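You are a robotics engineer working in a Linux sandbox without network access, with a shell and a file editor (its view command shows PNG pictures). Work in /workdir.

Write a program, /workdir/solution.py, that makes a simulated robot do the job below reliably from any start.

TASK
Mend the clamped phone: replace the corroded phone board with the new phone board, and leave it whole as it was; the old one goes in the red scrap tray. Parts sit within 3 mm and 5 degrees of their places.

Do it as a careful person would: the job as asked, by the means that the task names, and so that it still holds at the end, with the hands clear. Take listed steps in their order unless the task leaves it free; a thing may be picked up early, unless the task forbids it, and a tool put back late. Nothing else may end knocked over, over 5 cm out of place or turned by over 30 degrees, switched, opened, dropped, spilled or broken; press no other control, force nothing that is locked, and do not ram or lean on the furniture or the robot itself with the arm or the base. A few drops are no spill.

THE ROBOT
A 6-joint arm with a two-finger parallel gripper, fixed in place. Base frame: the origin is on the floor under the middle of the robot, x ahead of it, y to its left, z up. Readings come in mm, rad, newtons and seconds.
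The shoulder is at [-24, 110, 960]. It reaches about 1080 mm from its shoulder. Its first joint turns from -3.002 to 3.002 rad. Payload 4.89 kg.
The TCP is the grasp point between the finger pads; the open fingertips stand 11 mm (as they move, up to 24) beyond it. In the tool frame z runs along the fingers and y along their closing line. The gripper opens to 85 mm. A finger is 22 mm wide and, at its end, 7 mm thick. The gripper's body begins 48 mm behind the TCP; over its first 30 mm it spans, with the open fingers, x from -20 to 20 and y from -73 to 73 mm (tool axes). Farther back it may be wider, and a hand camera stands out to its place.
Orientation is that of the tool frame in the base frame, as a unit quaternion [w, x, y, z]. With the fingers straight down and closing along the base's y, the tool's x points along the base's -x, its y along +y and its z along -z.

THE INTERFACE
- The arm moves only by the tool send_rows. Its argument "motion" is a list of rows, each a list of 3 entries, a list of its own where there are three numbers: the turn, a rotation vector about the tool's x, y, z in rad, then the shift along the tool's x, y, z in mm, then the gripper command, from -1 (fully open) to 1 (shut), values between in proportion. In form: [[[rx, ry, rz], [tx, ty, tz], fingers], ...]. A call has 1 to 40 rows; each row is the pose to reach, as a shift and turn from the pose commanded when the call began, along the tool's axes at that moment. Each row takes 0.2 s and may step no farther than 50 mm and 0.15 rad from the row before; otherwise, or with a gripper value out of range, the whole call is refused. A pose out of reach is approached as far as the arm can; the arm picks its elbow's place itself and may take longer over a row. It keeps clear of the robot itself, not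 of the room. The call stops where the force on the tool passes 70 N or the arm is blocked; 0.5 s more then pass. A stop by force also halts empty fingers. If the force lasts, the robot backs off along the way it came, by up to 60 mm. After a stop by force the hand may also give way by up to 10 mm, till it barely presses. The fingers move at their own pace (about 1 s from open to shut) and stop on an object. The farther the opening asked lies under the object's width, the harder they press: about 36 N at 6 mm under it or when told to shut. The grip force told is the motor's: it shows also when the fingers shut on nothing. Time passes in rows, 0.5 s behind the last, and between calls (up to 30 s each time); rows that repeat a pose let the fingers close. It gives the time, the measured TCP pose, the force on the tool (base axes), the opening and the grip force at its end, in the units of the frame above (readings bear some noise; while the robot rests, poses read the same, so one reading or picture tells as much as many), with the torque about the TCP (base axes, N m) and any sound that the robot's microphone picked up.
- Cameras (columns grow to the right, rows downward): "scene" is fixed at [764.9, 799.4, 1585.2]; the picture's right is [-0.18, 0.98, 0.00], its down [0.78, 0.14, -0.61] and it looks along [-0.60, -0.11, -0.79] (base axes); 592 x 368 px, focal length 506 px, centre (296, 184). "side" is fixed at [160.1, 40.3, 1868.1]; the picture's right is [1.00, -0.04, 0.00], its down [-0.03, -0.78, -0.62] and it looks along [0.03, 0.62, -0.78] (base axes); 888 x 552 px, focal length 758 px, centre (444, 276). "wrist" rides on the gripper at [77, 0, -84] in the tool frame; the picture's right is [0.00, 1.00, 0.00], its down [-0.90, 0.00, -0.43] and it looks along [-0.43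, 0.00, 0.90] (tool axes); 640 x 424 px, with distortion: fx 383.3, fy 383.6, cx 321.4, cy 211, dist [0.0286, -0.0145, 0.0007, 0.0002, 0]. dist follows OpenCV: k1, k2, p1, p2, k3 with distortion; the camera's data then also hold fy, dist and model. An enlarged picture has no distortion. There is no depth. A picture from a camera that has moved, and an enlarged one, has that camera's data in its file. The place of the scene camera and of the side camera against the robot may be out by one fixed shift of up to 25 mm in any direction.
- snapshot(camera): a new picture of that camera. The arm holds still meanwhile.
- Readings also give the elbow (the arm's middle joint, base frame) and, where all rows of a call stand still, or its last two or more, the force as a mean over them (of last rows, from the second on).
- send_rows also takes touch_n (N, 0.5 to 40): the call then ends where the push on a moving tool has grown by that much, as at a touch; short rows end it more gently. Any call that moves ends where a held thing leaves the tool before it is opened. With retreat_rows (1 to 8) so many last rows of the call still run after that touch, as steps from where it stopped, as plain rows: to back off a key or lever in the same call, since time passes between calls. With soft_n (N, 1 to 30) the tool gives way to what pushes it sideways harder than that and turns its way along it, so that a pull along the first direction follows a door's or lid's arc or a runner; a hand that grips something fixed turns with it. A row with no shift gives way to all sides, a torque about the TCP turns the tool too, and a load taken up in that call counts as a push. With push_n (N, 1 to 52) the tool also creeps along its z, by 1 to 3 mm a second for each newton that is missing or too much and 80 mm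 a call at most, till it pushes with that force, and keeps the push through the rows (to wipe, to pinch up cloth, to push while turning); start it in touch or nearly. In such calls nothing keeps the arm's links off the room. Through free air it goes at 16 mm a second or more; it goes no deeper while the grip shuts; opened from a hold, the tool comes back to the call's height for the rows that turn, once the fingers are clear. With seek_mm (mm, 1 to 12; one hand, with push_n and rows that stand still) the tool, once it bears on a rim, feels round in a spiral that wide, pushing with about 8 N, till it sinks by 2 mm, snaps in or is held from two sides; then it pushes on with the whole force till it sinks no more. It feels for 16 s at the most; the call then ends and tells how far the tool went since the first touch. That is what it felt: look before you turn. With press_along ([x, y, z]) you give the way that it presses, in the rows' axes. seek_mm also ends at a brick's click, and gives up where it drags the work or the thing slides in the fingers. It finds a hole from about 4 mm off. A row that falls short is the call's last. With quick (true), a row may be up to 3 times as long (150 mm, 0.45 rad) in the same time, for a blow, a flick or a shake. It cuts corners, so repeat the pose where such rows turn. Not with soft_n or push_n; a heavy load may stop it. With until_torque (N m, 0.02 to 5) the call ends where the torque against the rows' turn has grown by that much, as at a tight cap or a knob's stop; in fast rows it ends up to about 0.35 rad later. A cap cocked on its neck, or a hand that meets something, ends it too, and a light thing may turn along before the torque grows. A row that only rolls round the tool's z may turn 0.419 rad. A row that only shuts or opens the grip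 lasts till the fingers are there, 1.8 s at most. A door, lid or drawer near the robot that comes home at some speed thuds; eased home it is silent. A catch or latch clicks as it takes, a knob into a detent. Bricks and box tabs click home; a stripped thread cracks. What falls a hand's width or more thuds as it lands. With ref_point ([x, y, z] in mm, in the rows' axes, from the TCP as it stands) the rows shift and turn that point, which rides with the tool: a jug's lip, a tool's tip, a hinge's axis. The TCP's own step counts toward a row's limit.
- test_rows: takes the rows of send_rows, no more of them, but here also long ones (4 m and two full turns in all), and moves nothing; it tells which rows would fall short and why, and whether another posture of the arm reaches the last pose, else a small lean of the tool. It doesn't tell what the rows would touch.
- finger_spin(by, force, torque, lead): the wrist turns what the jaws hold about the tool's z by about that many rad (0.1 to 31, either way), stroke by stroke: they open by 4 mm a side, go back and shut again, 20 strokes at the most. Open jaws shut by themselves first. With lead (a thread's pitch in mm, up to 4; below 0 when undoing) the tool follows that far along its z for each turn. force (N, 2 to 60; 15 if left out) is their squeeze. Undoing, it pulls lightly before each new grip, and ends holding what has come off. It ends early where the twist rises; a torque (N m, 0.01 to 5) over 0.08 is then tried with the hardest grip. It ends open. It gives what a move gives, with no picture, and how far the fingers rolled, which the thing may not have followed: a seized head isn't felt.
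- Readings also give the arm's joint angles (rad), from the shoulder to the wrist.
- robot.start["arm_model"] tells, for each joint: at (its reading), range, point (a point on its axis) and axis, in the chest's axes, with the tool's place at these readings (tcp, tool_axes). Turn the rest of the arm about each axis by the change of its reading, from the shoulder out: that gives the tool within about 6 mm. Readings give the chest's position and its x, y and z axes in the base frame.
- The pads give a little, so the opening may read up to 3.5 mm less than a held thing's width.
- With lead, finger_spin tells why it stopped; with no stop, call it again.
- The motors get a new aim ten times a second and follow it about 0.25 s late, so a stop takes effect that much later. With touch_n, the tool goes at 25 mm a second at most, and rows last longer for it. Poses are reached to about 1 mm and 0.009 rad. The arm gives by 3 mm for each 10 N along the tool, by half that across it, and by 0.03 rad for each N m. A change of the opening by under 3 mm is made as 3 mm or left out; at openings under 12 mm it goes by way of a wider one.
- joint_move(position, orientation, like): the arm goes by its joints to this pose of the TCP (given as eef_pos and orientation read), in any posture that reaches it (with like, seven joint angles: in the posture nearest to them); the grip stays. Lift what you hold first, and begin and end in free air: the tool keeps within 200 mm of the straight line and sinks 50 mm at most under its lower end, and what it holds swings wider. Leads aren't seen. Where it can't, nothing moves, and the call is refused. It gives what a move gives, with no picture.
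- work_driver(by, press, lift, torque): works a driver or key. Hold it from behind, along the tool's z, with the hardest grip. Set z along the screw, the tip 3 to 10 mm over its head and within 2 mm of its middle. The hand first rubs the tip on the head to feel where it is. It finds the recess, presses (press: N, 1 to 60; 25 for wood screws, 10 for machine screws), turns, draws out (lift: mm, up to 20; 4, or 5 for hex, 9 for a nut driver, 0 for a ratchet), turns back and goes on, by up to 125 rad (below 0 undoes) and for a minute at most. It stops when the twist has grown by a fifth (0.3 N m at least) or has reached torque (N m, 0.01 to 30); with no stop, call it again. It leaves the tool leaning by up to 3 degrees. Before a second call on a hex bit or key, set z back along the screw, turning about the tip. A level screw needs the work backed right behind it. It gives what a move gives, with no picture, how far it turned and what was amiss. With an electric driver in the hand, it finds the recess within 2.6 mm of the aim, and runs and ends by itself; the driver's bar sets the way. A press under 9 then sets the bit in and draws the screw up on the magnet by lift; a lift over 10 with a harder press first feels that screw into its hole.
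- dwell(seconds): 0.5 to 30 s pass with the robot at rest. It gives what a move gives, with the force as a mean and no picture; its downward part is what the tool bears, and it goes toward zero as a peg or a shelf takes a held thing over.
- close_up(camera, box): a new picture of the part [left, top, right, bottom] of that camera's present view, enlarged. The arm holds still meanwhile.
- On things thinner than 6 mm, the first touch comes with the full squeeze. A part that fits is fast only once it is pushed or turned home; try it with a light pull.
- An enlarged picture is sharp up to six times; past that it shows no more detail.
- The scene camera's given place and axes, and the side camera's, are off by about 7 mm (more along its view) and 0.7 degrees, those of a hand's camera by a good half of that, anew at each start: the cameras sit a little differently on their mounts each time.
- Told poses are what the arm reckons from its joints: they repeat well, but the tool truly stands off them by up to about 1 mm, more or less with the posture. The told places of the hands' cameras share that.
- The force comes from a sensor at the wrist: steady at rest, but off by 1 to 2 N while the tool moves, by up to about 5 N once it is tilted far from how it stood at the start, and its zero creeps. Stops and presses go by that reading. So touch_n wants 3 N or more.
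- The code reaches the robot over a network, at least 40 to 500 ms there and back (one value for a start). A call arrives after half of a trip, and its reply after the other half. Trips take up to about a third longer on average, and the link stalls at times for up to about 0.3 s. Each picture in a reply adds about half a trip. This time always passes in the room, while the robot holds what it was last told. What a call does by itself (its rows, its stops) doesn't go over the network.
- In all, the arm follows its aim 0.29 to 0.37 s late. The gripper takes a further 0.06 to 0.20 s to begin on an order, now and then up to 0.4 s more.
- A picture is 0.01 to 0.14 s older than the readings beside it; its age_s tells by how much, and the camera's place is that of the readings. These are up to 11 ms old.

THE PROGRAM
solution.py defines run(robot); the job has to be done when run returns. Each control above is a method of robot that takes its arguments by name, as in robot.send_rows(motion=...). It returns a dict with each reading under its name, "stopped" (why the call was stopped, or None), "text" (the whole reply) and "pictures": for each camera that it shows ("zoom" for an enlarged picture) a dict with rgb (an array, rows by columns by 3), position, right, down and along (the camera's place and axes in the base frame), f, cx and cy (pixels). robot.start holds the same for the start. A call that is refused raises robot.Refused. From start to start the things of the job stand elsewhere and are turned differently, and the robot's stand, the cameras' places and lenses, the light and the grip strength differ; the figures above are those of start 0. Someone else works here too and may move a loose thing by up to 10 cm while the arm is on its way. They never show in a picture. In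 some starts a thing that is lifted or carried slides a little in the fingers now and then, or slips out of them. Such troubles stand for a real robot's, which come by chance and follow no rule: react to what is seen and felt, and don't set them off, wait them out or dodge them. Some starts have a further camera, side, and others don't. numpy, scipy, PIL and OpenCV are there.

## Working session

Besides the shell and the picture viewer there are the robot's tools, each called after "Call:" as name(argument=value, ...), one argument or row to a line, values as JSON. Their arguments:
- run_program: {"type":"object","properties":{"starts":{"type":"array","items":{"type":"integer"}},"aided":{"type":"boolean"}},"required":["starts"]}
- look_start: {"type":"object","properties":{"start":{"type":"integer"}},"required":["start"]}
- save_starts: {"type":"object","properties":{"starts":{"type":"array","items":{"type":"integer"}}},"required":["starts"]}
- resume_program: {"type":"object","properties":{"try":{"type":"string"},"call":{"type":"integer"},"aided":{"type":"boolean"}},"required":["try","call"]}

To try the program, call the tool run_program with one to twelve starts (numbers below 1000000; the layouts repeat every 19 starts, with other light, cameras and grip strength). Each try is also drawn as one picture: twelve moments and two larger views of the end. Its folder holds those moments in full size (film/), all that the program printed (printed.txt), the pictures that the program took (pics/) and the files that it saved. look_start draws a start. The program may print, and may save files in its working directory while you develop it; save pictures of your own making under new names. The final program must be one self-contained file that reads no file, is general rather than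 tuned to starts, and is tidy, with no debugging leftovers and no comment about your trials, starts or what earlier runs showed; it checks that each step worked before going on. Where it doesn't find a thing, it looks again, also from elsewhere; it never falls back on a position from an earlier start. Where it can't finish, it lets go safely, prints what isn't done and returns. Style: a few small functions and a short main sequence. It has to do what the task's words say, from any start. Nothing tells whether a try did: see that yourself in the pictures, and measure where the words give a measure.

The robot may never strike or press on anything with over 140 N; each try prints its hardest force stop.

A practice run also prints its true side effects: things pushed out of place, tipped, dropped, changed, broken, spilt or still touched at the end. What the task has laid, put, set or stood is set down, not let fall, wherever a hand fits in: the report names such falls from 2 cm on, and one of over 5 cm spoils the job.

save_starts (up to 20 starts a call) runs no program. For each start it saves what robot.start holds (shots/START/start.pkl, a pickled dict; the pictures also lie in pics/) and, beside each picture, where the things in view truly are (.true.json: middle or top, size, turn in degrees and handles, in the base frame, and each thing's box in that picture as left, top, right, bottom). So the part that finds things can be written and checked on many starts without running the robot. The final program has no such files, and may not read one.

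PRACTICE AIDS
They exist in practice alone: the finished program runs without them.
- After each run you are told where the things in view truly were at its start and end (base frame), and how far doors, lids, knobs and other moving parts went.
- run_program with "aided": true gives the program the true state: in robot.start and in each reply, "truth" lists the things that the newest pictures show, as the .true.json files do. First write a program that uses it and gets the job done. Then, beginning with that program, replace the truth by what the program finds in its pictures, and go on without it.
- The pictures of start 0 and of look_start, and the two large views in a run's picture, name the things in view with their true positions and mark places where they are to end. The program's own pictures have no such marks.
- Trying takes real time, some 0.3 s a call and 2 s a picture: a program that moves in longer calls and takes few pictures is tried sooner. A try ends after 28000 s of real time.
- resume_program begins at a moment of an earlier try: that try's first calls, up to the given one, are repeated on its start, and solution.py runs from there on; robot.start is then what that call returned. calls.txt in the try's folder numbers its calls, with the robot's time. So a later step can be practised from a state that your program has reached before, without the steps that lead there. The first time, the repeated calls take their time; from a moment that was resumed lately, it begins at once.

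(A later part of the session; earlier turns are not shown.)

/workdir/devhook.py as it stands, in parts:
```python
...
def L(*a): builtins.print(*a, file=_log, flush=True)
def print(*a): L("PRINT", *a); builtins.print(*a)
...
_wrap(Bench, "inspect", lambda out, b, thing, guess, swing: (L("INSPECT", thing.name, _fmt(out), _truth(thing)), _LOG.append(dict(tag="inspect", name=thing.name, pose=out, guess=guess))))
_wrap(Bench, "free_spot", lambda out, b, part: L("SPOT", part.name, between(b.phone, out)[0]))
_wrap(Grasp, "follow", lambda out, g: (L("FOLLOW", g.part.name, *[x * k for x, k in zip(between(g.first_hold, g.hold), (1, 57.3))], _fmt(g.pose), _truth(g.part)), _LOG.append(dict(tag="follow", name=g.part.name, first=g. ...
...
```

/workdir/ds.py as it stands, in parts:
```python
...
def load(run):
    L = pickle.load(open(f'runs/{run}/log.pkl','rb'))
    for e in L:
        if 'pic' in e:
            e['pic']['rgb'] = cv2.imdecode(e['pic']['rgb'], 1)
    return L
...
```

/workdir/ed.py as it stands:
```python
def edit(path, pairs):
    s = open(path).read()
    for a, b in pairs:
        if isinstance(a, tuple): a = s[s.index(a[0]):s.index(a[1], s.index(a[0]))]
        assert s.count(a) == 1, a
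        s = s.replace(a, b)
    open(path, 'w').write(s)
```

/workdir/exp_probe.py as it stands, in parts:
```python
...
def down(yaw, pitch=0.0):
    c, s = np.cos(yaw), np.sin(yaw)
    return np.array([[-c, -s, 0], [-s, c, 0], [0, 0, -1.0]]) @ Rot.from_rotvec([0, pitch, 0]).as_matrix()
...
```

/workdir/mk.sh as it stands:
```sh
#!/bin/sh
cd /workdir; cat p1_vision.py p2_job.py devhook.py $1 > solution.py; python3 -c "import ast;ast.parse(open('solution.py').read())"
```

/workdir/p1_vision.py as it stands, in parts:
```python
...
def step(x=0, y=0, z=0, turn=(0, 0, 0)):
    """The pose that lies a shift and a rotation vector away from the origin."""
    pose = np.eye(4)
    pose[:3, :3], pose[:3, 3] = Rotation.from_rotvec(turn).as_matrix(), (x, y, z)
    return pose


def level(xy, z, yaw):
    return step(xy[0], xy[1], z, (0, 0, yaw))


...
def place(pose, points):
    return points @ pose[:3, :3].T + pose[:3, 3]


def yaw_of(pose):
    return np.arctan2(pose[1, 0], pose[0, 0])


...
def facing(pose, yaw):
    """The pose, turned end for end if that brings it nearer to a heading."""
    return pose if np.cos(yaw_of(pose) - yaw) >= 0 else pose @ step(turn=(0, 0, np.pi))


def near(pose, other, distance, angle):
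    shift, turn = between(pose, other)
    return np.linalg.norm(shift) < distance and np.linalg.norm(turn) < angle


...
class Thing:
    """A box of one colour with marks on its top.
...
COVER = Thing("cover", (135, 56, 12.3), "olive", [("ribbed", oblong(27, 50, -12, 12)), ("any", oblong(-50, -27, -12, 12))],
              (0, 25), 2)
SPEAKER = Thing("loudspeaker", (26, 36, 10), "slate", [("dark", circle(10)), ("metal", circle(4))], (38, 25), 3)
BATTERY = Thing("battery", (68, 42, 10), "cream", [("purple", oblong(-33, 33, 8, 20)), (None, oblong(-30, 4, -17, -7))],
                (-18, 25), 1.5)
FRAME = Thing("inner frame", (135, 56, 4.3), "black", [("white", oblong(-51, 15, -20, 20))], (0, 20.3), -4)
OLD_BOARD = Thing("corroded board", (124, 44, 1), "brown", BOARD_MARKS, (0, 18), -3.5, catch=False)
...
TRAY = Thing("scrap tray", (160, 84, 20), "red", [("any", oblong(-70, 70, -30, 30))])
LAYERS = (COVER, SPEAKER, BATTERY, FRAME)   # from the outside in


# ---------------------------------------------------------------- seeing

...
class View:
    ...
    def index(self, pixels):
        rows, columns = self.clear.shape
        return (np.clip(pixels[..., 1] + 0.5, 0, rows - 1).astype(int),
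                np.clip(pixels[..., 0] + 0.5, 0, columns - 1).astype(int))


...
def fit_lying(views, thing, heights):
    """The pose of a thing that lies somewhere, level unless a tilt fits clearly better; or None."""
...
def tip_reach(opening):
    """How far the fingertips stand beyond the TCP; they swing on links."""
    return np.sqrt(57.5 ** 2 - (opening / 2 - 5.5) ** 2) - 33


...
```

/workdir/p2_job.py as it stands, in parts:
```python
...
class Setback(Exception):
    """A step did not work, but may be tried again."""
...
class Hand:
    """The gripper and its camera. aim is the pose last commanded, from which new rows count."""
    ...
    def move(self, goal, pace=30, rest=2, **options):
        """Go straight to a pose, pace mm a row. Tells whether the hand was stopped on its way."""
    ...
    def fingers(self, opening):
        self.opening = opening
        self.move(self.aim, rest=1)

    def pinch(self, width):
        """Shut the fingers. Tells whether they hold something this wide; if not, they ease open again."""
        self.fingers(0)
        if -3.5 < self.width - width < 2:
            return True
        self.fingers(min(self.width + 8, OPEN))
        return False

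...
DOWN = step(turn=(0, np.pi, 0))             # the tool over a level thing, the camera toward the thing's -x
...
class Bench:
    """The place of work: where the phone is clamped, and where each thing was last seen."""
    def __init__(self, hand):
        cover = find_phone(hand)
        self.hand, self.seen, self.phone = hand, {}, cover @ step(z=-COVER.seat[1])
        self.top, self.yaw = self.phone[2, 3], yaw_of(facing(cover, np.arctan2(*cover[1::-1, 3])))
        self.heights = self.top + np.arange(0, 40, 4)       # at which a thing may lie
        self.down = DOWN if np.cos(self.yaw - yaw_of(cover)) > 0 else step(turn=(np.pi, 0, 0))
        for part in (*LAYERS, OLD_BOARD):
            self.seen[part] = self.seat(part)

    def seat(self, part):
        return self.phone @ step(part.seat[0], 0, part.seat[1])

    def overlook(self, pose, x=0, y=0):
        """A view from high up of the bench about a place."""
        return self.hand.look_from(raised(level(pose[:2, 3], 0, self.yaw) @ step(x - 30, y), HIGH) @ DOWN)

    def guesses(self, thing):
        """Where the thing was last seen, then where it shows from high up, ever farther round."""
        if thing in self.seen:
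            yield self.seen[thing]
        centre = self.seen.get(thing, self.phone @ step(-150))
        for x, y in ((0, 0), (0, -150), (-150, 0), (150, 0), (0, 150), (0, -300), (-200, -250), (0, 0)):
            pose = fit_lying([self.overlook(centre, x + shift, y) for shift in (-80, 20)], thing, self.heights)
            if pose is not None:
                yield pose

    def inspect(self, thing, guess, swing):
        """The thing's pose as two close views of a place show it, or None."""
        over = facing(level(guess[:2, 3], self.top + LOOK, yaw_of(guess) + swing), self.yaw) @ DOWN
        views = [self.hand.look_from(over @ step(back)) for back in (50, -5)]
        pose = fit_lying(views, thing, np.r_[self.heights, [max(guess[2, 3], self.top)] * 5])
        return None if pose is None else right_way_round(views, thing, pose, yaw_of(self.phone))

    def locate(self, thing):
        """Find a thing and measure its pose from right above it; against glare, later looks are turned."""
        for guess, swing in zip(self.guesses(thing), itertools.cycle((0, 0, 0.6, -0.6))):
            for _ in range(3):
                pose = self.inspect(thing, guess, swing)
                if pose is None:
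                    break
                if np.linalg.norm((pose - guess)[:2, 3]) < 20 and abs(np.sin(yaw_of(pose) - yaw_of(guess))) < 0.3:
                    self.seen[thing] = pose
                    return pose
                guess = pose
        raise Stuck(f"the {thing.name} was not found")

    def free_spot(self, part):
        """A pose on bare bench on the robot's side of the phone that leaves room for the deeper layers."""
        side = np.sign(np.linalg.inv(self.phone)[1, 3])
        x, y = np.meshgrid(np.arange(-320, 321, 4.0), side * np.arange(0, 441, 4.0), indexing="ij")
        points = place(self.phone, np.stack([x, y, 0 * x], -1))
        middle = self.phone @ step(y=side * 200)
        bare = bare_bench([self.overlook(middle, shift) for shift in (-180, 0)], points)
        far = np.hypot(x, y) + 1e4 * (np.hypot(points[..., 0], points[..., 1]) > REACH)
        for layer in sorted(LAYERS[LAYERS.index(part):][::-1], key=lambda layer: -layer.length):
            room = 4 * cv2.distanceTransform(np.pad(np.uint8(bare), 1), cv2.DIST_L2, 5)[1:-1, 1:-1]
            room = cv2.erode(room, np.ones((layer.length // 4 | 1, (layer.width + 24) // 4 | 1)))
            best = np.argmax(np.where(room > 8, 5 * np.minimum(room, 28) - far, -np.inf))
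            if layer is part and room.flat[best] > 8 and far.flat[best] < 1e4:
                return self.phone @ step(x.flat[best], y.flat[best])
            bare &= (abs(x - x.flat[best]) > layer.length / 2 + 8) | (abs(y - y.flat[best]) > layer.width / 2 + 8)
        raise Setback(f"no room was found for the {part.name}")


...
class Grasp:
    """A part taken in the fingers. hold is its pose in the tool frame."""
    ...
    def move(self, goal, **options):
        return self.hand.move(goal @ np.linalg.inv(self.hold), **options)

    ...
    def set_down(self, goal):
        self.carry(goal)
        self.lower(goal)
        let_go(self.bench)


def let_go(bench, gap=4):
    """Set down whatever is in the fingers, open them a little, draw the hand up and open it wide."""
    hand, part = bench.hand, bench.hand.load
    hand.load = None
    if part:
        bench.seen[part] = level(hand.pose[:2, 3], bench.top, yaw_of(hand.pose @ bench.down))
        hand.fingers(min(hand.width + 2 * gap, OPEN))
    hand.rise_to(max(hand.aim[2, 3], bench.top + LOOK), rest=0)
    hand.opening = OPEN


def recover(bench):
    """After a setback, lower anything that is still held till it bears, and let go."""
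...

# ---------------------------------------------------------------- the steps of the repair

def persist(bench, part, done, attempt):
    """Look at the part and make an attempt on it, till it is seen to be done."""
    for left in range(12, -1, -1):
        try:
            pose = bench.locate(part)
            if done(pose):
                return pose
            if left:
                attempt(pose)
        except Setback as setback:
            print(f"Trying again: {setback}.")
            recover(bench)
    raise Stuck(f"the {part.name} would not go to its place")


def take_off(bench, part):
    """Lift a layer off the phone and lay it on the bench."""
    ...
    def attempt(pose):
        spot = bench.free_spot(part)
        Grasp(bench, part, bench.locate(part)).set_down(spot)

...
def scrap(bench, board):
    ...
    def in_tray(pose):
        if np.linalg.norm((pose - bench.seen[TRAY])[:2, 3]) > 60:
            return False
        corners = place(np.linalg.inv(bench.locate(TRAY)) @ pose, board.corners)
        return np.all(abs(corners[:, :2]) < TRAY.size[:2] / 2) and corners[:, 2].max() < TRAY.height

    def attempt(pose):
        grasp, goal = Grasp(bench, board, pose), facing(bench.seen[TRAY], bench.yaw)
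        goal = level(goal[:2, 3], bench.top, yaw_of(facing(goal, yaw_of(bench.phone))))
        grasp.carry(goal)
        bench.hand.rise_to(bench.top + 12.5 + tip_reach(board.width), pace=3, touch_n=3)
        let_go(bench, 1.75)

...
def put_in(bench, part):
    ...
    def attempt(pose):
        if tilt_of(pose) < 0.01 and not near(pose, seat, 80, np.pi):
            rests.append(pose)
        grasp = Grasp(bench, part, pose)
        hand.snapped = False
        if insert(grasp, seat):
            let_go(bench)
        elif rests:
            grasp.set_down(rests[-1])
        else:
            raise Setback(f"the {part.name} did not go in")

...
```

```bash
cd /workdir && cp p1_vision.py p1_bak.py && cp p2_job.py p2_bak.py && python3 - <<'EOF'
from ed import edit
edit('p1_vision.py', [
('''LAYERS = (COVER, SPEAKER, BATTERY, FRAME)   # from the outside in
''', '''LAYERS = (COVER, SPEAKER, BATTERY, FRAME)   # from the outside in
BACKS = {part: Thing(part.name, (part.length, part.width, part.height), part.colour, tips=part.tips)
         for part in (SPEAKER, BATTERY)}    # how the small parts look when they lie on their faces
'''),
])
edit('p2_job.py', [
('''        self.down = DOWN if np.cos(self.yaw - yaw_of(cover)) > 0 else step(turn=(np.pi, 0, 0))
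        for part in (*LAYERS, OLD_BOARD):
            self.seen[part] = self.seat(part)
''', '''        self.down = DOWN if np.cos(self.yaw - yaw_of(cover)) > 0 else step(turn=(np.pi, 0, 0))
        self.side = np.sign(np.linalg.inv(self.phone)[1, 3])    # of the phone, on which the robot stands
        self.seen = {part.name: self.seat(part) for part in (*LAYERS, OLD_BOARD)}
'''),
('self.hand, self.seen, self.phone = hand, {}, cover @ step(z=-COVER.seat[1])', 'self.hand, self.phone = hand, cover @ step(z=-COVER.seat[1])'),
(('''        """Where the thing was last seen, then''', '    def inspect('),
'''        """Where the thing was last seen, then where it shows from high up, ever farther round.

        A thing without marks counts only close by, as other things may look like it.
        """
        if thing.name in self.seen:
            yield self.seen[thing.name]
        centre = self.seen.get(thing.name, self.phone @ step(-150))
        for x, y in ((0, 0), (0, -150), (-150, 0), (150, 0), (0, 150), (0, -300), (-200, -250), (0, 0)):
            pose = fit_lying([self.overlook(centre, x + shift, y) for shift in (-80, 20)], thing, self.heights)
            if pose is not None and (thing.marks or apart(pose, centre) < 150):
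                yield pose

'''),
('''                if np.linalg.norm((pose - guess)[:2, 3]) < 20 and abs(np.sin(yaw_of(pose) - yaw_of(guess))) < 0.3:
                    self.seen[thing] = pose
''', '''                if apart(pose, guess) < 20 and abs(np.sin(yaw_of(pose) - yaw_of(guess))) < 0.3:
                    self.seen[thing.name] = pose
'''),
(('    def free_spot(', '''        points = place(self.phone'''),
'''    def free_spot(self, part, *later):
        """A pose on bare bench on the robot's side of the phone that leaves room for the later parts."""
        x, y = np.meshgrid(np.arange(-320, 321, 4.0), self.side * np.arange(0, 441, 4.0), indexing="ij")
'''),
('middle = self.phone @ step(y=side * 200)', 'middle = self.phone @ step(y=self.side * 200)'),
('sorted(LAYERS[LAYERS.index(part):][::-1], key', 'sorted((*later[::-1], part), key'),
('raise Setback(f"no room was found for the {part.name}")', 'raise Setback("no free room was found on the bench")'),
('bench.seen[part] = level(', 'bench.seen[part.name] = level('),
('spot = bench.free_spot(part)', 'spot = bench.free_spot(*LAYERS[LAYERS.index(part):])'),
('if np.linalg.norm((pose - bench.seen[TRAY])[:2, 3]) > 60:', 'if apart(pose, bench.seen[TRAY.name]) > 60:'),
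('facing(bench.seen[TRAY], bench.yaw)', 'facing(bench.seen[TRAY.name], bench.yaw)'),
('not near(pose, seat, 80, np.pi)', 'apart(pose, seat) > 80'),
('''            pose = bench.locate(part)
            if done(pose):
                return pose
''', '''            pose = face_up(bench, part)
            if done(pose):
                return
'''),
('''# ---------------------------------------------------------------- the steps of the repair
''', '''def turn_over(bench, back):
    """Turn a part over at a free spot: the leaning hand stands it on end, takes it anew and lays it down."""
    hand, before, after = bench.hand, -np.pi / 6, np.pi / 3     # leans that keep the camera off the bench
    spot = bench.free_spot(COVER) @ step(turn=(0, 0, bench.side * np.pi / 2))
    Grasp(bench, back, bench.locate(back)).set_down(spot @ DOWN @ np.linalg.inv(bench.down))

    def tips(x, z, lean):
        return spot @ step(x, 0, z, (0, lean, 0)) @ step(z=tip_reach(back.width)) @ DOWN

    hand.opening = back.width + 10
    hand.move(tips(0, 30, before))
    for x, start, end in ((0, 7.5, back.length / 2), (-8, back.length / 2, 10.5)):
        hand.move(tips(x, start, before), pace=3, touch_n=6)
        if not hand.pinch(back.width):
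            raise Setback(f"the fingers missed the {back.name}")
        hand.load = back
        hand.move(tips(x, back.length / 2 + 14, before), pace=5)
        hand.move(tips(x, back.length / 2 + 14, after), touch_n=6)
        hand.move(tips(x, end - 4, after), pace=1.2, touch_n=3)
        hand.load = None
        hand.fingers(back.width + 10)


def face_up(bench, part):
    """The pose of a part. One that has fallen on its face is turned over first."""
    try:
        return bench.locate(part)
    except Stuck:
        if part not in BACKS:
            raise
    bench.locate(BACKS[part])
    turn_over(bench, BACKS[part])
    raise Setback(f"the {part.name} had fallen on its face")


# ---------------------------------------------------------------- the steps of the repair
'''),
])
edit('p1_vision.py', [
('''def near(pose, other, distance, angle):''', '''def apart(pose, other):
    return np.linalg.norm((pose - other)[:2, 3])


def near(pose, other, distance, angle):'''),
])
edit('devhook.py', [('lambda out, b, part: L("SPOT"', 'lambda out, b, part, *later: L("SPOT"')])
EOF
cat > mkflip.py <<'EOF'
import sys, pickle, numpy as np, os
r, part = sys.argv[1:3]
ph = [e for e in pickle.load(open(f'runs/{r}/log.pkl', 'rb')) if e['tag'] == 'phone'][0]
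open('exp_flip.py', 'w').write(f'''

def _flip(robot):
    global find_phone
    hand = Hand(robot); hand.mount = np.array({ph['mount'].tolist()}); cover = np.array({ph['cover'].tolist()})
    _LOG.append(dict(tag="phone", cover=cover, mount=hand.mount))
    find_phone = lambda hand: cover
    bench = Bench(hand); bench.seen[{part}.name] = level(hand.pose[:2, 3], bench.top, yaw_of(hand.pose @ bench.down))
    try: take_off(bench, {part}); print("done")
    except Stuck as e: print(e)
_run = _flip
''')
os.system('./mk.sh exp_flip.py')
EOF
python3 mkflip.py 030_start59 BATTERY; sed -n 112,122p runs/030_start59/calls.txt | cut -c1-150
```

```text
112 220.2 s snapshot
113 221.7 s send_rows
114 223.1 s send_rows
115 224.3 s send_rows
116 225.9 s send_rows
117 226.9 s send_rows
118 228.6 s send_rows
119 228.8 s snapshot
120 230.6 s send_rows
121 230.8 s snapshot
122 235.2 s send_rows
```

Call:
resume_program(
  try="030_start59",
  call=117,
  aided=true,
)

```text
start 59: the program ran to its end; ended at 418 s after 88 calls; force stops 0; side effects: none; picture: runs/031_start59/film.png
truly, at the start (base frame, mm): new phone board middle [411.0, 479.0, 763.0], turned 42.0 degrees; inner frame middle [435.0, 736.0, 774.0], turned 45.0 degrees; ribbed phone cover middle [435.0, 736.0, 781.0], turned 45.0 degrees; red scrap tray top [223.0, 679.0, 754.0], turned 28.0 degrees
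truly, at the end (base frame, mm): new phone board middle [411.0, 479.0, 763.0], turned 42.0 degrees; inner frame middle [435.0, 736.0, 774.0], turned 45.0 degrees; thick battery middle [568.0, 655.0, 755.0], turned 135.0 degrees; loudspeaker module middle [524.0, 531.0, 755.0], turned 45.0 degrees; ribbed phone cover middle [346.0, 558.0, 756.0], turned 45.0 degrees; red scrap tray top [223.0, 679.0, 754.0], turned 28.0 degrees; tall cell comb middle [661.0, 899.0, 762.0], turned 135.0 degrees; flat cell comb middle [569.0, 991.0, 754.0], turned 135.0 degrees; red scrap tray middle [223.0, 679.0, 760.0], turned 28.0 degrees; power bank base middle [725.0, 1026.0, 800.0], turned 45.0 degrees
Trying again: the battery had fallen on its face.
done
```

```bash
cd /workdir && grep -v "overlook\|rate " runs/031_start59/log.txt | sed 's/  */ /g' | cut -c1-200 | tail -48
```

```text
 3 t=230.6 inspect/look_from/travel p=[476.3 686.7 839.2] F=[0.1, -0.6, -0.4] T=[0.07, 0.01, 0.02] w=85.1 
INSPECT battery None | true [484. 676. 750.] y44.0 tilt180
 38 t=303.6 inspect/look_from/travel p=[ 438.2 647.2 1060.1] F=[-0.6, -0.2, 1.1] T=[0.04, -0.07, 0.02] w=85.1 
 39 t=306.4 inspect/look_from/travel p=[438.3 648.1 840.6] F=[-0.7, 0.6, 0.3] T=[-0.09, -0.08, 0.01] w=85.1 
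 41 t=308.4 inspect/look_from/travel p=[477.4 686.6 840.7] F=[-1.2, 0.0, 0.4] T=[0.0, -0.18, 0.01] w=85.1 
INSPECT battery [484.76 676.62 749.2 ] ypr[44.26 0. 0. ] | true [484. 676. 750.] y44.0 tilt180
SPOT cover [ 36. -172. 0.]
 48 t=321.9 inspect/look_from/travel p=[ 448.9 641.7 1060.2] F=[-0.5, 0.2, 0.9] T=[-0.01, -0.06, 0.02] w=85.1 
 49 t=324.7 inspect/look_from/travel p=[450.3 642.2 840.1] F=[-1.3, 0.3, 0.6] T=[-0.05, -0.19, 0.02] w=85.1 
 51 t=326.7 inspect/look_from/travel p=[489.1 680.4 840.5] F=[0.2, 0.2, -0.1] T=[-0.03, 0.03, 0.01] w=85.1 
INSPECT battery [484.78 676.93 749.09] ypr[44.22 0. 0. ] | true [484. 676. 750.] y44.0 tilt180
 53 t=331.0 straddle/travel p=[485.5 678. 803.4] F=[-0.1, -0.1, 0.3] T=[0.0, 0.0, 0.02] w=54.4 
 54 t=334.3 turn_over/straddle p=[485.7 677.5 773.9] F=[-0.9, -0.1, 0.2] T=[0.02, -0.13, 0.02] w=54.4 {'touch_n': 4} stopped in row 13: the force on the tool changed by as much 
 55 t=335.7 turn_over/straddle p=[485.6 677.5 775. ] F=[-0.5, 0.3, 0.2] T=[-0.03, -0.05, 0.02] w=54.4 
 56 t=337.9 turn_over/pinch/fingers p=[485.6 677.5 775.1] F=[-0.6, 0.1, 0.1] T=[0.0, -0.08, 0.03] w=41.9 
 57 t=339.9 face_up/turn_over p=[485.6 677.6 789.3] F=[-0.8, 0.1, -0.6] T=[-0.02, -0.12, 0.01] w=41.9 
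 58 t=341.6 face_up/turn_over/rise_to p=[485.5 677.7 821.8] F=[-0.6, 0.6, -0.6] T=[-0.09, -0.08, 0.0] w=41.9 
FOLLOW battery [-0.11 0.59 -0.27] [ 0.05 -0.07 -0.08] [484.3 677.36 795.52] ypr[44.23 -0.07 0.05] | true [484. 676. 796.] y44.0 tilt180
 60 t=343.2 turn_over/set_down/carry p=[485.5 677.7 821.7] F=[-0.2, 0.7, -0.5] T=[-0.11, -0.02, 0.01] w=41.9 
 61 t=348.7 turn_over/set_down/carry p=[582.2 639.1 821.5] F=[-0.1, 0.5, 0.1] T=[-0.09, 0.01, 0.02] w=41.9 {'touch_n': 6} 
FOLLOW battery [-0.26 0.54 -1.01] [ 0.02 -1.22 -0.18] [581.56 640.43 794.49] ypr[-45.36 -0.9 -0.11] | true [581. 641. 796.] y-45.0 tilt180
 63 t=351.7 set_down/lower p=[582.9 638.3 791.2] F=[-0.4, 0.9, 0.1] T=[-0.15, -0.05, 0.01] w=41.9 {'touch_n': 3} 
 64 t=355.4 set_down/lower p=[583. 638.4 775.7] F=[-0.2, 0.3, 1.2] T=[-0.1, -0.03, 0.02] w=41.9 {'touch_n': 3} stopped in row 15: the force on the tool changed by as much 
LOWER battery 3 [ 0.41 0.49 -1.33] [ 0.15 -0.04 0.32]
 65 t=356.8 turn_over/set_down/let_go/fingers p=[583. 638.4 775.8] F=[-0.2, 0.4, 1.1] T=[-0.06, -0.02, 0.02] w=50.0 
 66 t=358.2 turn_over/set_down/let_go/rise_to p=[583. 638.4 840.2] F=[-0.5, 0.9, -0.3] T=[-0.15, -0.05, 0.0] w=50.0 
 67 t=360.4 take_off/face_up/turn_over p=[573.9 648.5 799.9] F=[0.2, -0.5, 0.6] T=[0.17, 0.08, 0.04] w=53.3 
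 68 t=363.3 take_off/face_up/turn_over p=[573.7 648.5 777.3] F=[0.0, 0.2, 1.7] T=[0.13, 0.13, 0.01] w=53.3 {'touch_n': 6} 
 69 t=365.5 face_up/turn_over/pinch/fingers p=[573.7 648.6 777.5] F=[0.2, -0.2, 4.6] T=[0.14, 0.16, 0.0] w=41.9 
 70 t=368.5 take_off/face_up/turn_over p=[573.8 647.5 816.9] F=[-0.1, -0.7, 0.2] T=[0.22, 0.09, 0.03] w=41.9 
 71 t=372.5 take_off/face_up/turn_over p=[595.2 626.4 808.9] F=[-0.6, 0.7, -0.1] T=[-0.2, -0.17, 0.01] w=41.9 {'touch_n': 6} 
 72 t=376.0 take_off/face_up/turn_over p=[594.8 626.7 795.7] F=[-0.9, 1.3, 1.2] T=[-0.24, -0.19, 0.01] w=41.9 {'touch_n': 3} stopped in row 14: the force on the tool changed by as much 
 73 t=377.6 face_up/turn_over/fingers p=[594.8 626.7 795.7] F=[-0.9, 1.2, 0.7] T=[-0.23, -0.19, 0.04] w=52.0 
 74 t=381.6 take_off/face_up/turn_over p=[567.6 653.4 803.6] F=[0.3, -0.1, 0.7] T=[0.13, 0.11, -0.01] w=52.0 {'touch_n': 6} 
 75 t=383.4 face_up/turn_over/pinch/fingers p=[567.6 653.4 803.6] F=[0.1, -0.2, 0.7] T=[0.14, 0.09, 0.01] w=41.9 
 76 t=385.2 take_off/face_up/turn_over p=[567.9 653.4 816.6] F=[0.6, -0.3, -0.8] T=[0.11, 0.1, -0.02] w=41.9 
 77 t=389.2 take_off/face_up/turn_over p=[589.7 631.7 809.3] F=[-0.9, 1.0, 0.6] T=[-0.29, -0.26, 0.03] w=41.9 {'touch_n': 6} 
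 78 t=397.1 take_off/face_up/turn_over p=[589.8 632.2 770.8] F=[-1.3, 0.8, 1.4] T=[-0.22, -0.26, -0.02] w=41.9 {'touch_n': 3} stopped in row 36: the force on the tool changed by as much 
 79 t=398.5 face_up/turn_over/fingers p=[589.8 632.1 770.8] F=[-1.2, 1.1, 1.0] T=[-0.26, -0.25, 0.0] w=52.0 
PRINT Trying again: the battery had fallen on its face.
 80 t=399.9 recover/let_go/rise_to p=[589.9 632.2 839.5] F=[-1.4, 1.0, 0.2] T=[-0.17, -0.19, -0.03] w=52.0 
 81 t=402.9 inspect/look_from/travel p=[547.3 674. 840.1] F=[-0.4, -0.2, -0.3] T=[0.03, -0.07, 0.01] w=85.1 
 83 t=405.0 inspect/look_from/travel p=[586.4 634.9 840. ] F=[-0.3, 0.5, 0.3] T=[-0.08, -0.03, 0.01] w=85.1 
INSPECT battery [567.68 654.96 749.58] ypr[134.62 0. 0. ] | true [568. 655. 750.] y135.0 tilt0
 85 t=415.7 inspect/look_from/travel p=[602.7 619.2 839.4] F=[-0.3, 0.7, 0.9] T=[-0.1, -0.03, 0.01] w=85.1 
 87 t=417.7 inspect/look_from/travel p=[564.4 659.1 839.9] F=[-0.4, 0.3, 0.6] T=[-0.04, -0.06, 0.01] w=85.1 
INSPECT battery [567.15 655.53 749.45] ypr[134.51 0. 0. ] | true [568. 655. 750.] y135.0 tilt0
PRINT done
```

View /workdir/runs/031_start59/film.png

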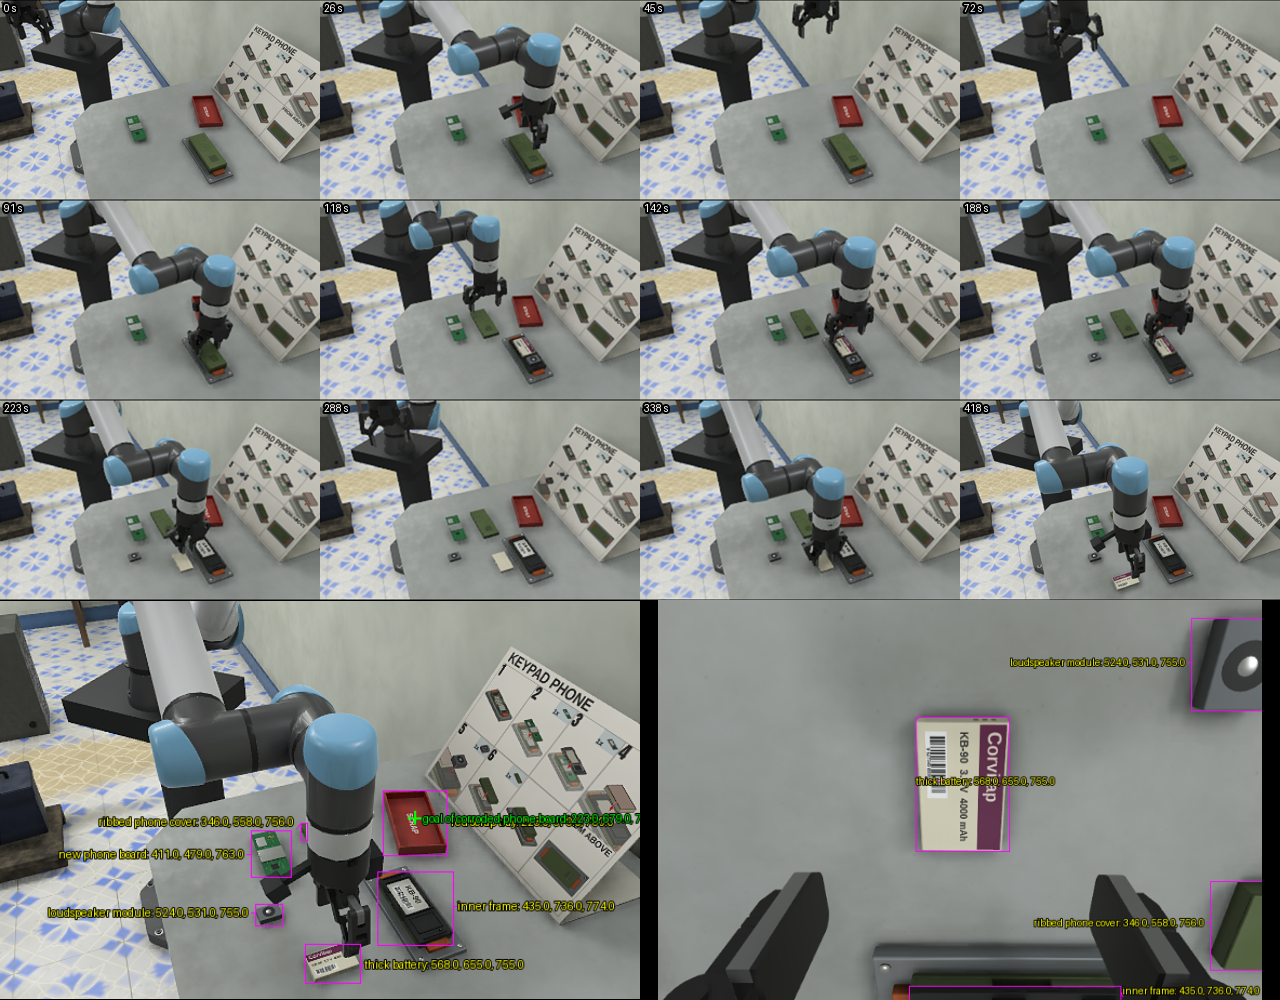

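```bash
cd /workdir && sed -i 's/((0, 7.5, back.length \/ 2), (-8, back.length \/ 2, 10.5))/((0, 8.5, back.length \/ 2), (-9, back.length \/ 2, 10.5))/' p2_job.py && cat > flips.py <<'EOF'


# ======== DEV: leave the small parts face down
_take_off = take_off
def take_off(bench, part):
    _take_off(bench, part)
    if part in BACKS:
        L("FLIPPING", part.name)
        try: turn_over(bench, part)
        except Setback as e: print("harness:", e)
        recover(bench)
EOF
./mk.sh flips.py; grep -n "8.5" p2_job.py
```

```text
349:    for x, start, end in ((0, 8.5, back.length / 2), (-9, back.length / 2, 10.5)):
```

Call:
run_program(
  starts=[62,63,64,65,66,67,75,76],
  aided=true,
)

```text
start 62: the program ran to its end; ended at 1193 s after 570 calls; force stops 0; side effects: none; picture: runs/032_start62/film.png
truly, at the start (base frame, mm): new phone board middle [344.0, 621.0, 763.0], turned 68.0 degrees; inner frame middle [364.0, 807.0, 774.0], turned 45.0 degrees; ribbed phone cover middle [364.0, 807.0, 781.0], turned 45.0 degrees; red scrap tray top [131.0, 681.0, 754.0], turned 33.0 degrees; red scrap tray middle [131.0, 681.0, 760.0], turned 33.0 degrees
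truly, at the end (base frame, mm): new phone board middle [364.0, 806.0, 770.0], turned 45.0 degrees; inner frame middle [364.0, 807.0, 774.0], turned 45.0 degrees; ribbed phone cover middle [364.0, 807.0, 781.0], turned 45.0 degrees; corroded phone board middle [132.0, 681.0, 756.0], turned 34.0 degrees; red scrap tray top [131.0, 681.0, 754.0], turned 33.0 degrees; board rest middle [344.0, 621.0, 755.0], turned 68.0 degrees; red scrap tray middle [131.0, 681.0, 760.0], turned 33.0 degrees; phone leaflet middle [139.0, 957.0, 883.0], turned 45.0 degrees
Trying again: the inner frame slipped from the fingers.
Trying again: the battery had fallen on its face.
Trying again: the loudspeaker had fallen on its face.
The phone is mended, and the corroded board is in the scrap tray.

start 63: the program ran to its end; ended at 1234 s after 585 calls; force stops 0; side effects: none; picture: runs/032_start63/film.png
truly, at the start (base frame, mm): new phone board middle [389.0, 601.0, 763.0], turned 52.0 degrees; inner frame middle [400.0, 771.0, 774.0], turned 45.0 degrees; ribbed phone cover middle [400.0, 771.0, 781.0], turned 45.0 degrees; red scrap tray top [198.0, 738.0, 754.0], turned 28.0 degrees; red scrap tray middle [198.0, 738.0, 760.0], turned 28.0 degrees; phone leaflet middle [67.0, 868.0, 883.0], turned 45.0 degrees
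truly, at the end (base frame, mm): new phone board middle [399.0, 771.0, 770.0], turned 45.0 degrees; inner frame middle [400.0, 771.0, 774.0], turned 45.0 degrees; ribbed phone cover middle [400.0, 771.0, 781.0], turned 45.0 degrees; corroded phone board middle [198.0, 738.0, 756.0], turned 28.0 degrees; red scrap tray top [198.0, 738.0, 754.0], turned 28.0 degrees; board rest middle [389.0, 601.0, 755.0], turned 52.0 degrees; red scrap tray middle [198.0, 738.0, 760.0], turned 28.0 degrees; phone leaflet middle [67.0, 868.0, 883.0], turned 45.0 degrees
Trying again: the battery had fallen on its face.
Trying again: the fingers met something beside the battery.
Trying again: the loudspeaker had fallen on its face.
The phone is mended, and the corroded board is in the scrap tray.

start 64: the program ran to its end; ended at 1209 s after 541 calls; force stops 0; side effects: none; picture: runs/032_start64/film.png
truly, at the start (base frame, mm): new phone board middle [112.0, 677.0, 763.0], turned 20.0 degrees; inner frame middle [258.0, 842.0, 774.0], turned 45.0 degrees; ribbed phone cover middle [258.0, 842.0, 781.0], turned 45.0 degrees; red scrap tray top [154.0, 887.0, 754.0], turned -131.0 degrees; red scrap tray middle [154.0, 887.0, 760.0], turned -131.0 degrees; phone leaflet middle [-1.0, 993.0, 883.0], turned 49.0 degrees
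truly, at the end (base frame, mm): new phone board middle [258.0, 842.0, 770.0], turned 45.0 degrees; inner frame middle [258.0, 842.0, 774.0], turned 45.0 degrees; ribbed phone cover middle [258.0, 842.0, 781.0], turned 45.0 degrees; corroded phone board middle [154.0, 887.0, 756.0], turned 49.0 degrees; red scrap tray top [154.0, 887.0, 754.0], turned -131.0 degrees; red scrap tray middle [154.0, 887.0, 760.0], turned -131.0 degrees; board rest middle [112.0, 677.0, 755.0], turned 20.0 degrees; phone leaflet middle [-1.0, 993.0, 883.0], turned 49.0 degrees
Trying again: the battery had fallen on its face.
Trying again: the loudspeaker had fallen on its face.
The phone is mended, and the corroded board is in the scrap tray.

start 65: the program ran to its end; ended at 1227 s after 545 calls; force stops 0; side effects: none; picture: runs/032_start65/film.png
truly, at the start (base frame, mm): new phone board middle [380.0, 473.0, 763.0], turned 8.0 degrees; inner frame middle [364.0, 665.0, 774.0], turned 45.0 degrees; ribbed phone cover middle [364.0, 665.0, 781.0], turned 45.0 degrees; red scrap tray top [126.0, 517.0, 754.0], turned 43.0 degrees; red scrap tray middle [126.0, 517.0, 760.0], turned 43.0 degrees; phone leaflet middle [132.0, 839.0, 883.0], turned 39.0 degrees
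truly, at the end (base frame, mm): new phone board middle [364.0, 665.0, 770.0], turned 45.0 degrees; inner frame middle [364.0, 665.0, 774.0], turned 45.0 degrees; ribbed phone cover middle [364.0, 665.0, 781.0], turned 45.0 degrees; red scrap tray top [126.0, 517.0, 754.0], turned 43.0 degrees; phone leaflet middle [132.0, 839.0, 883.0], turned 39.0 degrees; board rest middle [380.0, 473.0, 755.0], turned 8.0 degrees; tall cell comb middle [590.0, 828.0, 762.0], turned 135.0 degrees; flat cell comb middle [499.0, 920.0, 754.0], turned 135.0 degrees; red scrap tray middle [126.0, 517.0, 760.0], turned 43.0 degrees
Trying again: the battery had fallen on its face.
Trying again: the loudspeaker had fallen on its face.
The phone is mended, and the corroded board is in the scrap tray.

start 66: the program ran to its end; ended at 1373 s after 563 calls; force stops 0; side effects: none; picture: runs/032_start66/film.png
truly, at the start (base frame, mm): new phone board middle [437.0, 537.0, 763.0], turned 52.0 degrees; inner frame middle [435.0, 736.0, 774.0], turned 45.0 degrees; ribbed phone cover middle [435.0, 736.0, 781.0], turned 45.0 degrees; red scrap tray top [231.0, 694.0, 754.0], turned 65.0 degrees
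truly, at the end (base frame, mm): new phone board middle [434.0, 736.0, 770.0], turned 45.0 degrees; inner frame middle [435.0, 736.0, 774.0], turned 45.0 degrees; ribbed phone cover middle [435.0, 736.0, 781.0], turned 45.0 degrees; corroded phone board middle [231.0, 694.0, 756.0], turned 65.0 degrees; red scrap tray top [231.0, 694.0, 754.0], turned 65.0 degrees; red scrap tray middle [231.0, 694.0, 760.0], turned 65.0 degrees; board rest middle [451.0, 512.0, 755.0], turned 38.0 degrees; phone leaflet middle [105.0, 844.0, 883.0], turned 41.0 degrees; tall cell comb middle [661.0, 899.0, 762.0], turned 135.0 degrees
Trying again: the battery slipped from the fingers.
Trying again: the fingers missed the new board.
Trying again: the battery had fallen on its face.
Trying again: the loudspeaker had fallen on its face.
The phone is mended, and the corroded board is in the scrap tray.

start 67: the program ran to its end; ended at 1218 s after 549 calls; force stops 0; side effects: none; picture: runs/032_start67/film.png
truly, at the start (base frame, mm): new phone board middle [248.0, 644.0, 763.0], turned 28.0 degrees; inner frame middle [293.0, 807.0, 774.0], turned 45.0 degrees; ribbed phone cover middle [293.0, 807.0, 781.0], turned 45.0 degrees; red scrap tray top [56.0, 705.0, 754.0], turned 52.0 degrees
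truly, at the end (base frame, mm): new phone board middle [294.0, 807.0, 770.0], turned 45.0 degrees; inner frame middle [293.0, 807.0, 774.0], turned 45.0 degrees; ribbed phone cover middle [293.0, 807.0, 781.0], turned 45.0 degrees; corroded phone board middle [56.0, 705.0, 756.0], turned 52.0 degrees; red scrap tray top [56.0, 705.0, 754.0], turned 52.0 degrees; board rest middle [248.0, 644.0, 755.0], turned 28.0 degrees; red scrap tray middle [56.0, 705.0, 760.0], turned 52.0 degrees; phone leaflet middle [4.0, 904.0, 883.0], turned 48.0 degrees; tall cell comb middle [520.0, 969.0, 762.0], turned 135.0 degrees
Trying again: the battery had fallen on its face.
Trying again: the loudspeaker had fallen on its face.
The phone is mended, and the corroded board is in the scrap tray.

start 75: the program ran to its end; ended at 1275 s after 538 calls; force stops 0; side effects: none; picture: runs/032_start75/film.png
truly, at the start (base frame, mm): new phone board middle [486.0, 233.0, 763.0], turned -10.0 degrees; inner frame middle [678.0, 363.0, 774.0], turned 0.0 degrees; ribbed phone cover middle [678.0, 363.0, 781.0], turned 0.0 degrees; red scrap tray top [423.0, 452.0, 754.0], turned 14.0 degrees; red scrap tray middle [423.0, 452.0, 760.0], turned 14.0 degrees
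truly, at the end (base frame, mm): new phone board middle [678.0, 363.0, 770.0], turned 0.0 degrees; inner frame middle [678.0, 363.0, 774.0], turned 0.0 degrees; ribbed phone cover middle [678.0, 363.0, 781.0], turned 0.0 degrees; corroded phone board middle [423.0, 452.0, 756.0], turned 14.0 degrees; red scrap tray top [423.0, 452.0, 754.0], turned 14.0 degrees; phone leaflet middle [588.0, 653.0, 883.0], turned 4.0 degrees; board rest middle [486.0, 233.0, 755.0], turned -10.0 degrees; tall cell comb middle [953.0, 318.0, 762.0], turned 90.0 degrees; red scrap tray middle [423.0, 452.0, 760.0], turned 14.0 degrees; flat cell comb middle [953.0, 448.0, 754.0], turned 90.0 degrees
Trying again: the battery had fallen on its face.
Trying again: the loudspeaker had fallen on its face.
The phone is mended, and the corroded board is in the scrap tray.

start 76: the program ran to its end; ended at 977 s after 473 calls; force stops 0; side effects: none; picture: runs/032_start76/film.png
truly, at the start (base frame, mm): new phone board middle [248.0, 646.0, 763.0], turned 33.0 degrees; inner frame middle [329.0, 842.0, 774.0], turned 45.0 degrees; ribbed phone cover middle [329.0, 842.0, 781.0], turned 45.0 degrees; red scrap tray top [78.0, 699.0, 754.0], turned 62.0 degrees
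truly, at the end (base frame, mm): new phone board middle [329.0, 843.0, 770.0], turned 45.0 degrees; inner frame middle [329.0, 842.0, 774.0], turned 45.0 degrees; ribbed phone cover middle [329.0, 842.0, 781.0], turned 45.0 degrees; corroded phone board middle [79.0, 699.0, 756.0], turned 61.0 degrees; red scrap tray top [78.0, 699.0, 754.0], turned 62.0 degrees; board rest middle [248.0, 646.0, 755.0], turned 33.0 degrees; red scrap tray middle [78.0, 699.0, 760.0], turned 62.0 degrees; phone leaflet middle [109.0, 1036.0, 883.0], turned 45.0 degrees
harness: the fingers met something beside the battery
Trying again: the loudspeaker had fallen on its face.
The phone is mended, and the corroded board is in the scrap tray.
```

```bash
cd /workdir && f() { grep -v "look_from\|rate \|let_go" | sed 's/T=\[[^]]*\]//; s/  */ /g' | cut -c1-190; }; echo "== stops in lean moves"; grep -h "turn_over " runs/032_*/log.txt | grep "'touch_n': 6} stopped" | f; echo == 66; grep -B38 -A3 "missed the new board" runs/032_start66/log.txt | f; echo == 63; grep -B24 -A3 "met something" runs/032_start63/log.txt | f;  echo == 76; grep -B24 -A3 "met something" runs/032_start76/log.txt | f
```

```text
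== stops in lean moves
 195 t=429.4 take_off/turn_over p=[546.6 685.5 809.6] F=[-2.4, 1.9, -0.7] w=42.0 {'touch_n': 6} stopped in row 16: the force on the tool changed by as much 
== 66
INSPECT corroded board [434.9 736.55 768.17] ypr[44.96 0. 0. ] | true [435. 736. 768.] y45.0 tilt0
 242 t=591.3 straddle/travel p=[434.7 737.3 816.4] F=[-0.3, -0.3, 0.8] w=55.9 
 243 t=594.7 attempt/straddle p=[435.2 736.6 786.7] F=[0.2, -0.8, 0.6] w=55.9 {'touch_n': 4} 
 244 t=597.2 attempt/pinch/fingers p=[435.3 736.6 786.8] F=[-0.1, -0.6, 0.4] w=44.0 
 245 t=599.5 scrap/attempt p=[435.4 736.8 800.5] F=[0.1, -1.0, -0.3] w=44.0 
 246 t=601.1 attempt/rise_to p=[435.2 736.7 813.8] F=[0.0, -0.6, -0.3] w=44.0 
FOLLOW corroded board [-0.13 0.05 0.19] [ 0.01 0.33 -0.22] [434.79 736.42 795.37] ypr[44.7 0.65 0.14] | true [435. 736. 795.] y45.0 tilt0
 248 t=603.3 attempt/carry p=[435.2 736.7 813.8] F=[-0.1, -0.4, -0.3] w=44.0 
 249 t=613.0 attempt/carry p=[230.8 694.5 813.4] F=[0.5, 0.0, 0.8] w=44.0 {'touch_n': 6} 
FOLLOW corroded board [-0.06 -0.64 -0.42] [ 0.02 -0.03 -0.07] [231.31 694.13 794.35] ypr[65.59 -0.6 0.07] | true [231. 694. 795.] y66.0 tilt1
 251 t=617.4 scrap/attempt/rise_to p=[231.2 694.8 784.6] F=[-0.3, -0.9, 1.1] w=44.0 {'touch_n': 3} 
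INSPECT corroded board [231.18 694.42 753.9 ] ypr[65.38 0. 0. ] | true [231. 694. 754.] y65.0 tilt0
INSPECT scrap tray [230.87 694.04 749.96] ypr[65.4 0. 0. ] | true [231. 694. 750.] y65.0 tilt0
INSPECT new board [418.93 539.82 757.19] ypr[ 42.2 -0.28 -18.66] | true [419. 540. 757.] y42.0 tilt18
 266 t=647.8 straddle/travel p=[408.5 551.3 803.3] F=[-0.6, -1.0, 1.4] w=55.9 
 267 t=651.0 attempt/straddle p=[414.6 544.9 779.1] F=[-1.0, -0.7, 1.4] w=55.9 {'touch_n': 4} stopped in row 12: the force on the tool changed by as much 
 268 t=652.6 attempt/straddle p=[414.1 545.6 780.9] F=[-1.5, -1.2, 0.5] w=55.9 
 269 t=654.2 straddle/travel p=[408.2 551.6 803.6] F=[-0.7, -1.2, 0.2] w=47.9 
 270 t=657.4 attempt/straddle p=[413.9 545.6 779.4] F=[-0.3, -1.5, 1.2] w=47.9 {'touch_n': 4} stopped in row 11: the force on the tool changed by as much 
 271 t=659.0 attempt/straddle p=[413.8 545.6 779.4] F=[-0.6, -1.1, 1.2] w=47.9 
 272 t=661.5 attempt/pinch/fingers p=[414. 545.7 779.5] F=[-0.5, -0.3, 1.0] w=0.0 
 273 t=663.1 attempt/pinch/fingers p=[414. 545.7 779.6] F=[-0.5, -0.2, 0.7] w=8.0 
INSPECT new board [428.24 527.88 756.47] ypr[ 37.57 -0.03 -18.49] | true [428. 528. 757.] y38.0 tilt19
PRINT Trying again: the fingers missed the new board.
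== 63
INSPECT battery [608.1 559.09 748.93] ypr[135.18 0. 0. ] | true [615. 553. 797.] y-45.0 tilt180
 394 t=833.4 straddle/travel p=[624.2 536.5 838.3] F=[1.9, 3.4, -1.2] w=54.0 
 395 t=834.5 attempt/straddle p=[621.7 536.1 834.8] F=[1.6, 3.2, -1.5] w=54.0 {'touch_n': 4} 
 396 t=835.6 straddle/travel p=[619. 536.6 832.8] F=[1.5, 2.8, -1.2] w=46.1 
 397 t=840.1 attempt/straddle p=[611.3 553.9 787.1] F=[-0.6, 2.1, 1.1] w=46.1 {'touch_n': 4} stopped in row 20: the force on the tool changed by as much 
 398 t=841.4 attempt/straddle p=[611.4 553.8 787.4] F=[0.3, 0.7, -0.5] w=46.1 
INSPECT battery [604.94 560.82 749.63] ypr[139.59 0. 0. ] | true [606. 561. 750.] y140.0 tilt0
 404 t=854.0 make_room/rake/rise_to p=[611.5 555.4 814. ] F=[0.5, 1.2, -1.0] w=84.7 
 405 t=855.5 make_room/rake/travel p=[567.7 592.3 808.9] F=[0.6, 1.0, -0.9] w=0.0 
 406 t=858.4 attempt/make_room/rake p=[567.5 592.1 786.9] F=[0.2, 1.1, -0.2] w=0.0 {'touch_n': 3} stopped in row 11: the force on the tool changed by as much 
 407 t=864.0 attempt/make_room/rake p=[602. 564.2 783.6] F=[-0.2, 2.1, 2.7] w=0.0 {'push_n': 3, 'touch_n': 12} 
INSPECT battery [615.58 550.73 749.38] ypr[136.17 0. 0. ] | true [617. 551. 750.] y136.0 tilt0
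PRINT Trying again: the fingers met something beside the battery.
== 76
SPOT cover [-168. -192. 0.]
INSPECT battery [345.54 722.78 749.19] ypr[44.37 0. 0. ] | true [345. 723. 750.] y45.0 tilt0
 171 t=355.3 straddle/travel p=[345.3 722.4 803.4] F=[0.3, 0.3, 0.2] w=54.0 
 172 t=358.0 turn_over/straddle p=[345.4 723. 780.2] F=[0.2, 0.3, 1.7] w=54.0 {'touch_n': 4} stopped in row 10: the force on the tool changed by as much 
 173 t=359.4 turn_over/straddle p=[345.5 722.7 781.8] F=[0.2, 0.9, 0.1] w=54.0 
 174 t=360.7 straddle/travel p=[345.6 722.4 802.8] F=[0.0, 0.0, 0.0] w=46.0 
 175 t=363.2 turn_over/straddle p=[345.5 722.8 781.5] F=[0.3, 0.9, 1.4] w=46.0 {'touch_n': 4} stopped in row 10: the force on the tool changed by as much 
 176 t=364.6 turn_over/straddle p=[345.5 722.8 781.6] F=[0.3, 0.6, 0.9] w=46.0 
INSPECT battery [387.42 695.96 749.03] ypr[44.13 0. 0. ] | true [387. 697. 750.] y45.0 tilt0
INSPECT battery [386.94 696.11 749.88] ypr[44.25 0. 0. ] | true [387. 697. 750.] y45.0 tilt0
PRINT harness: the fingers met something beside the battery
```

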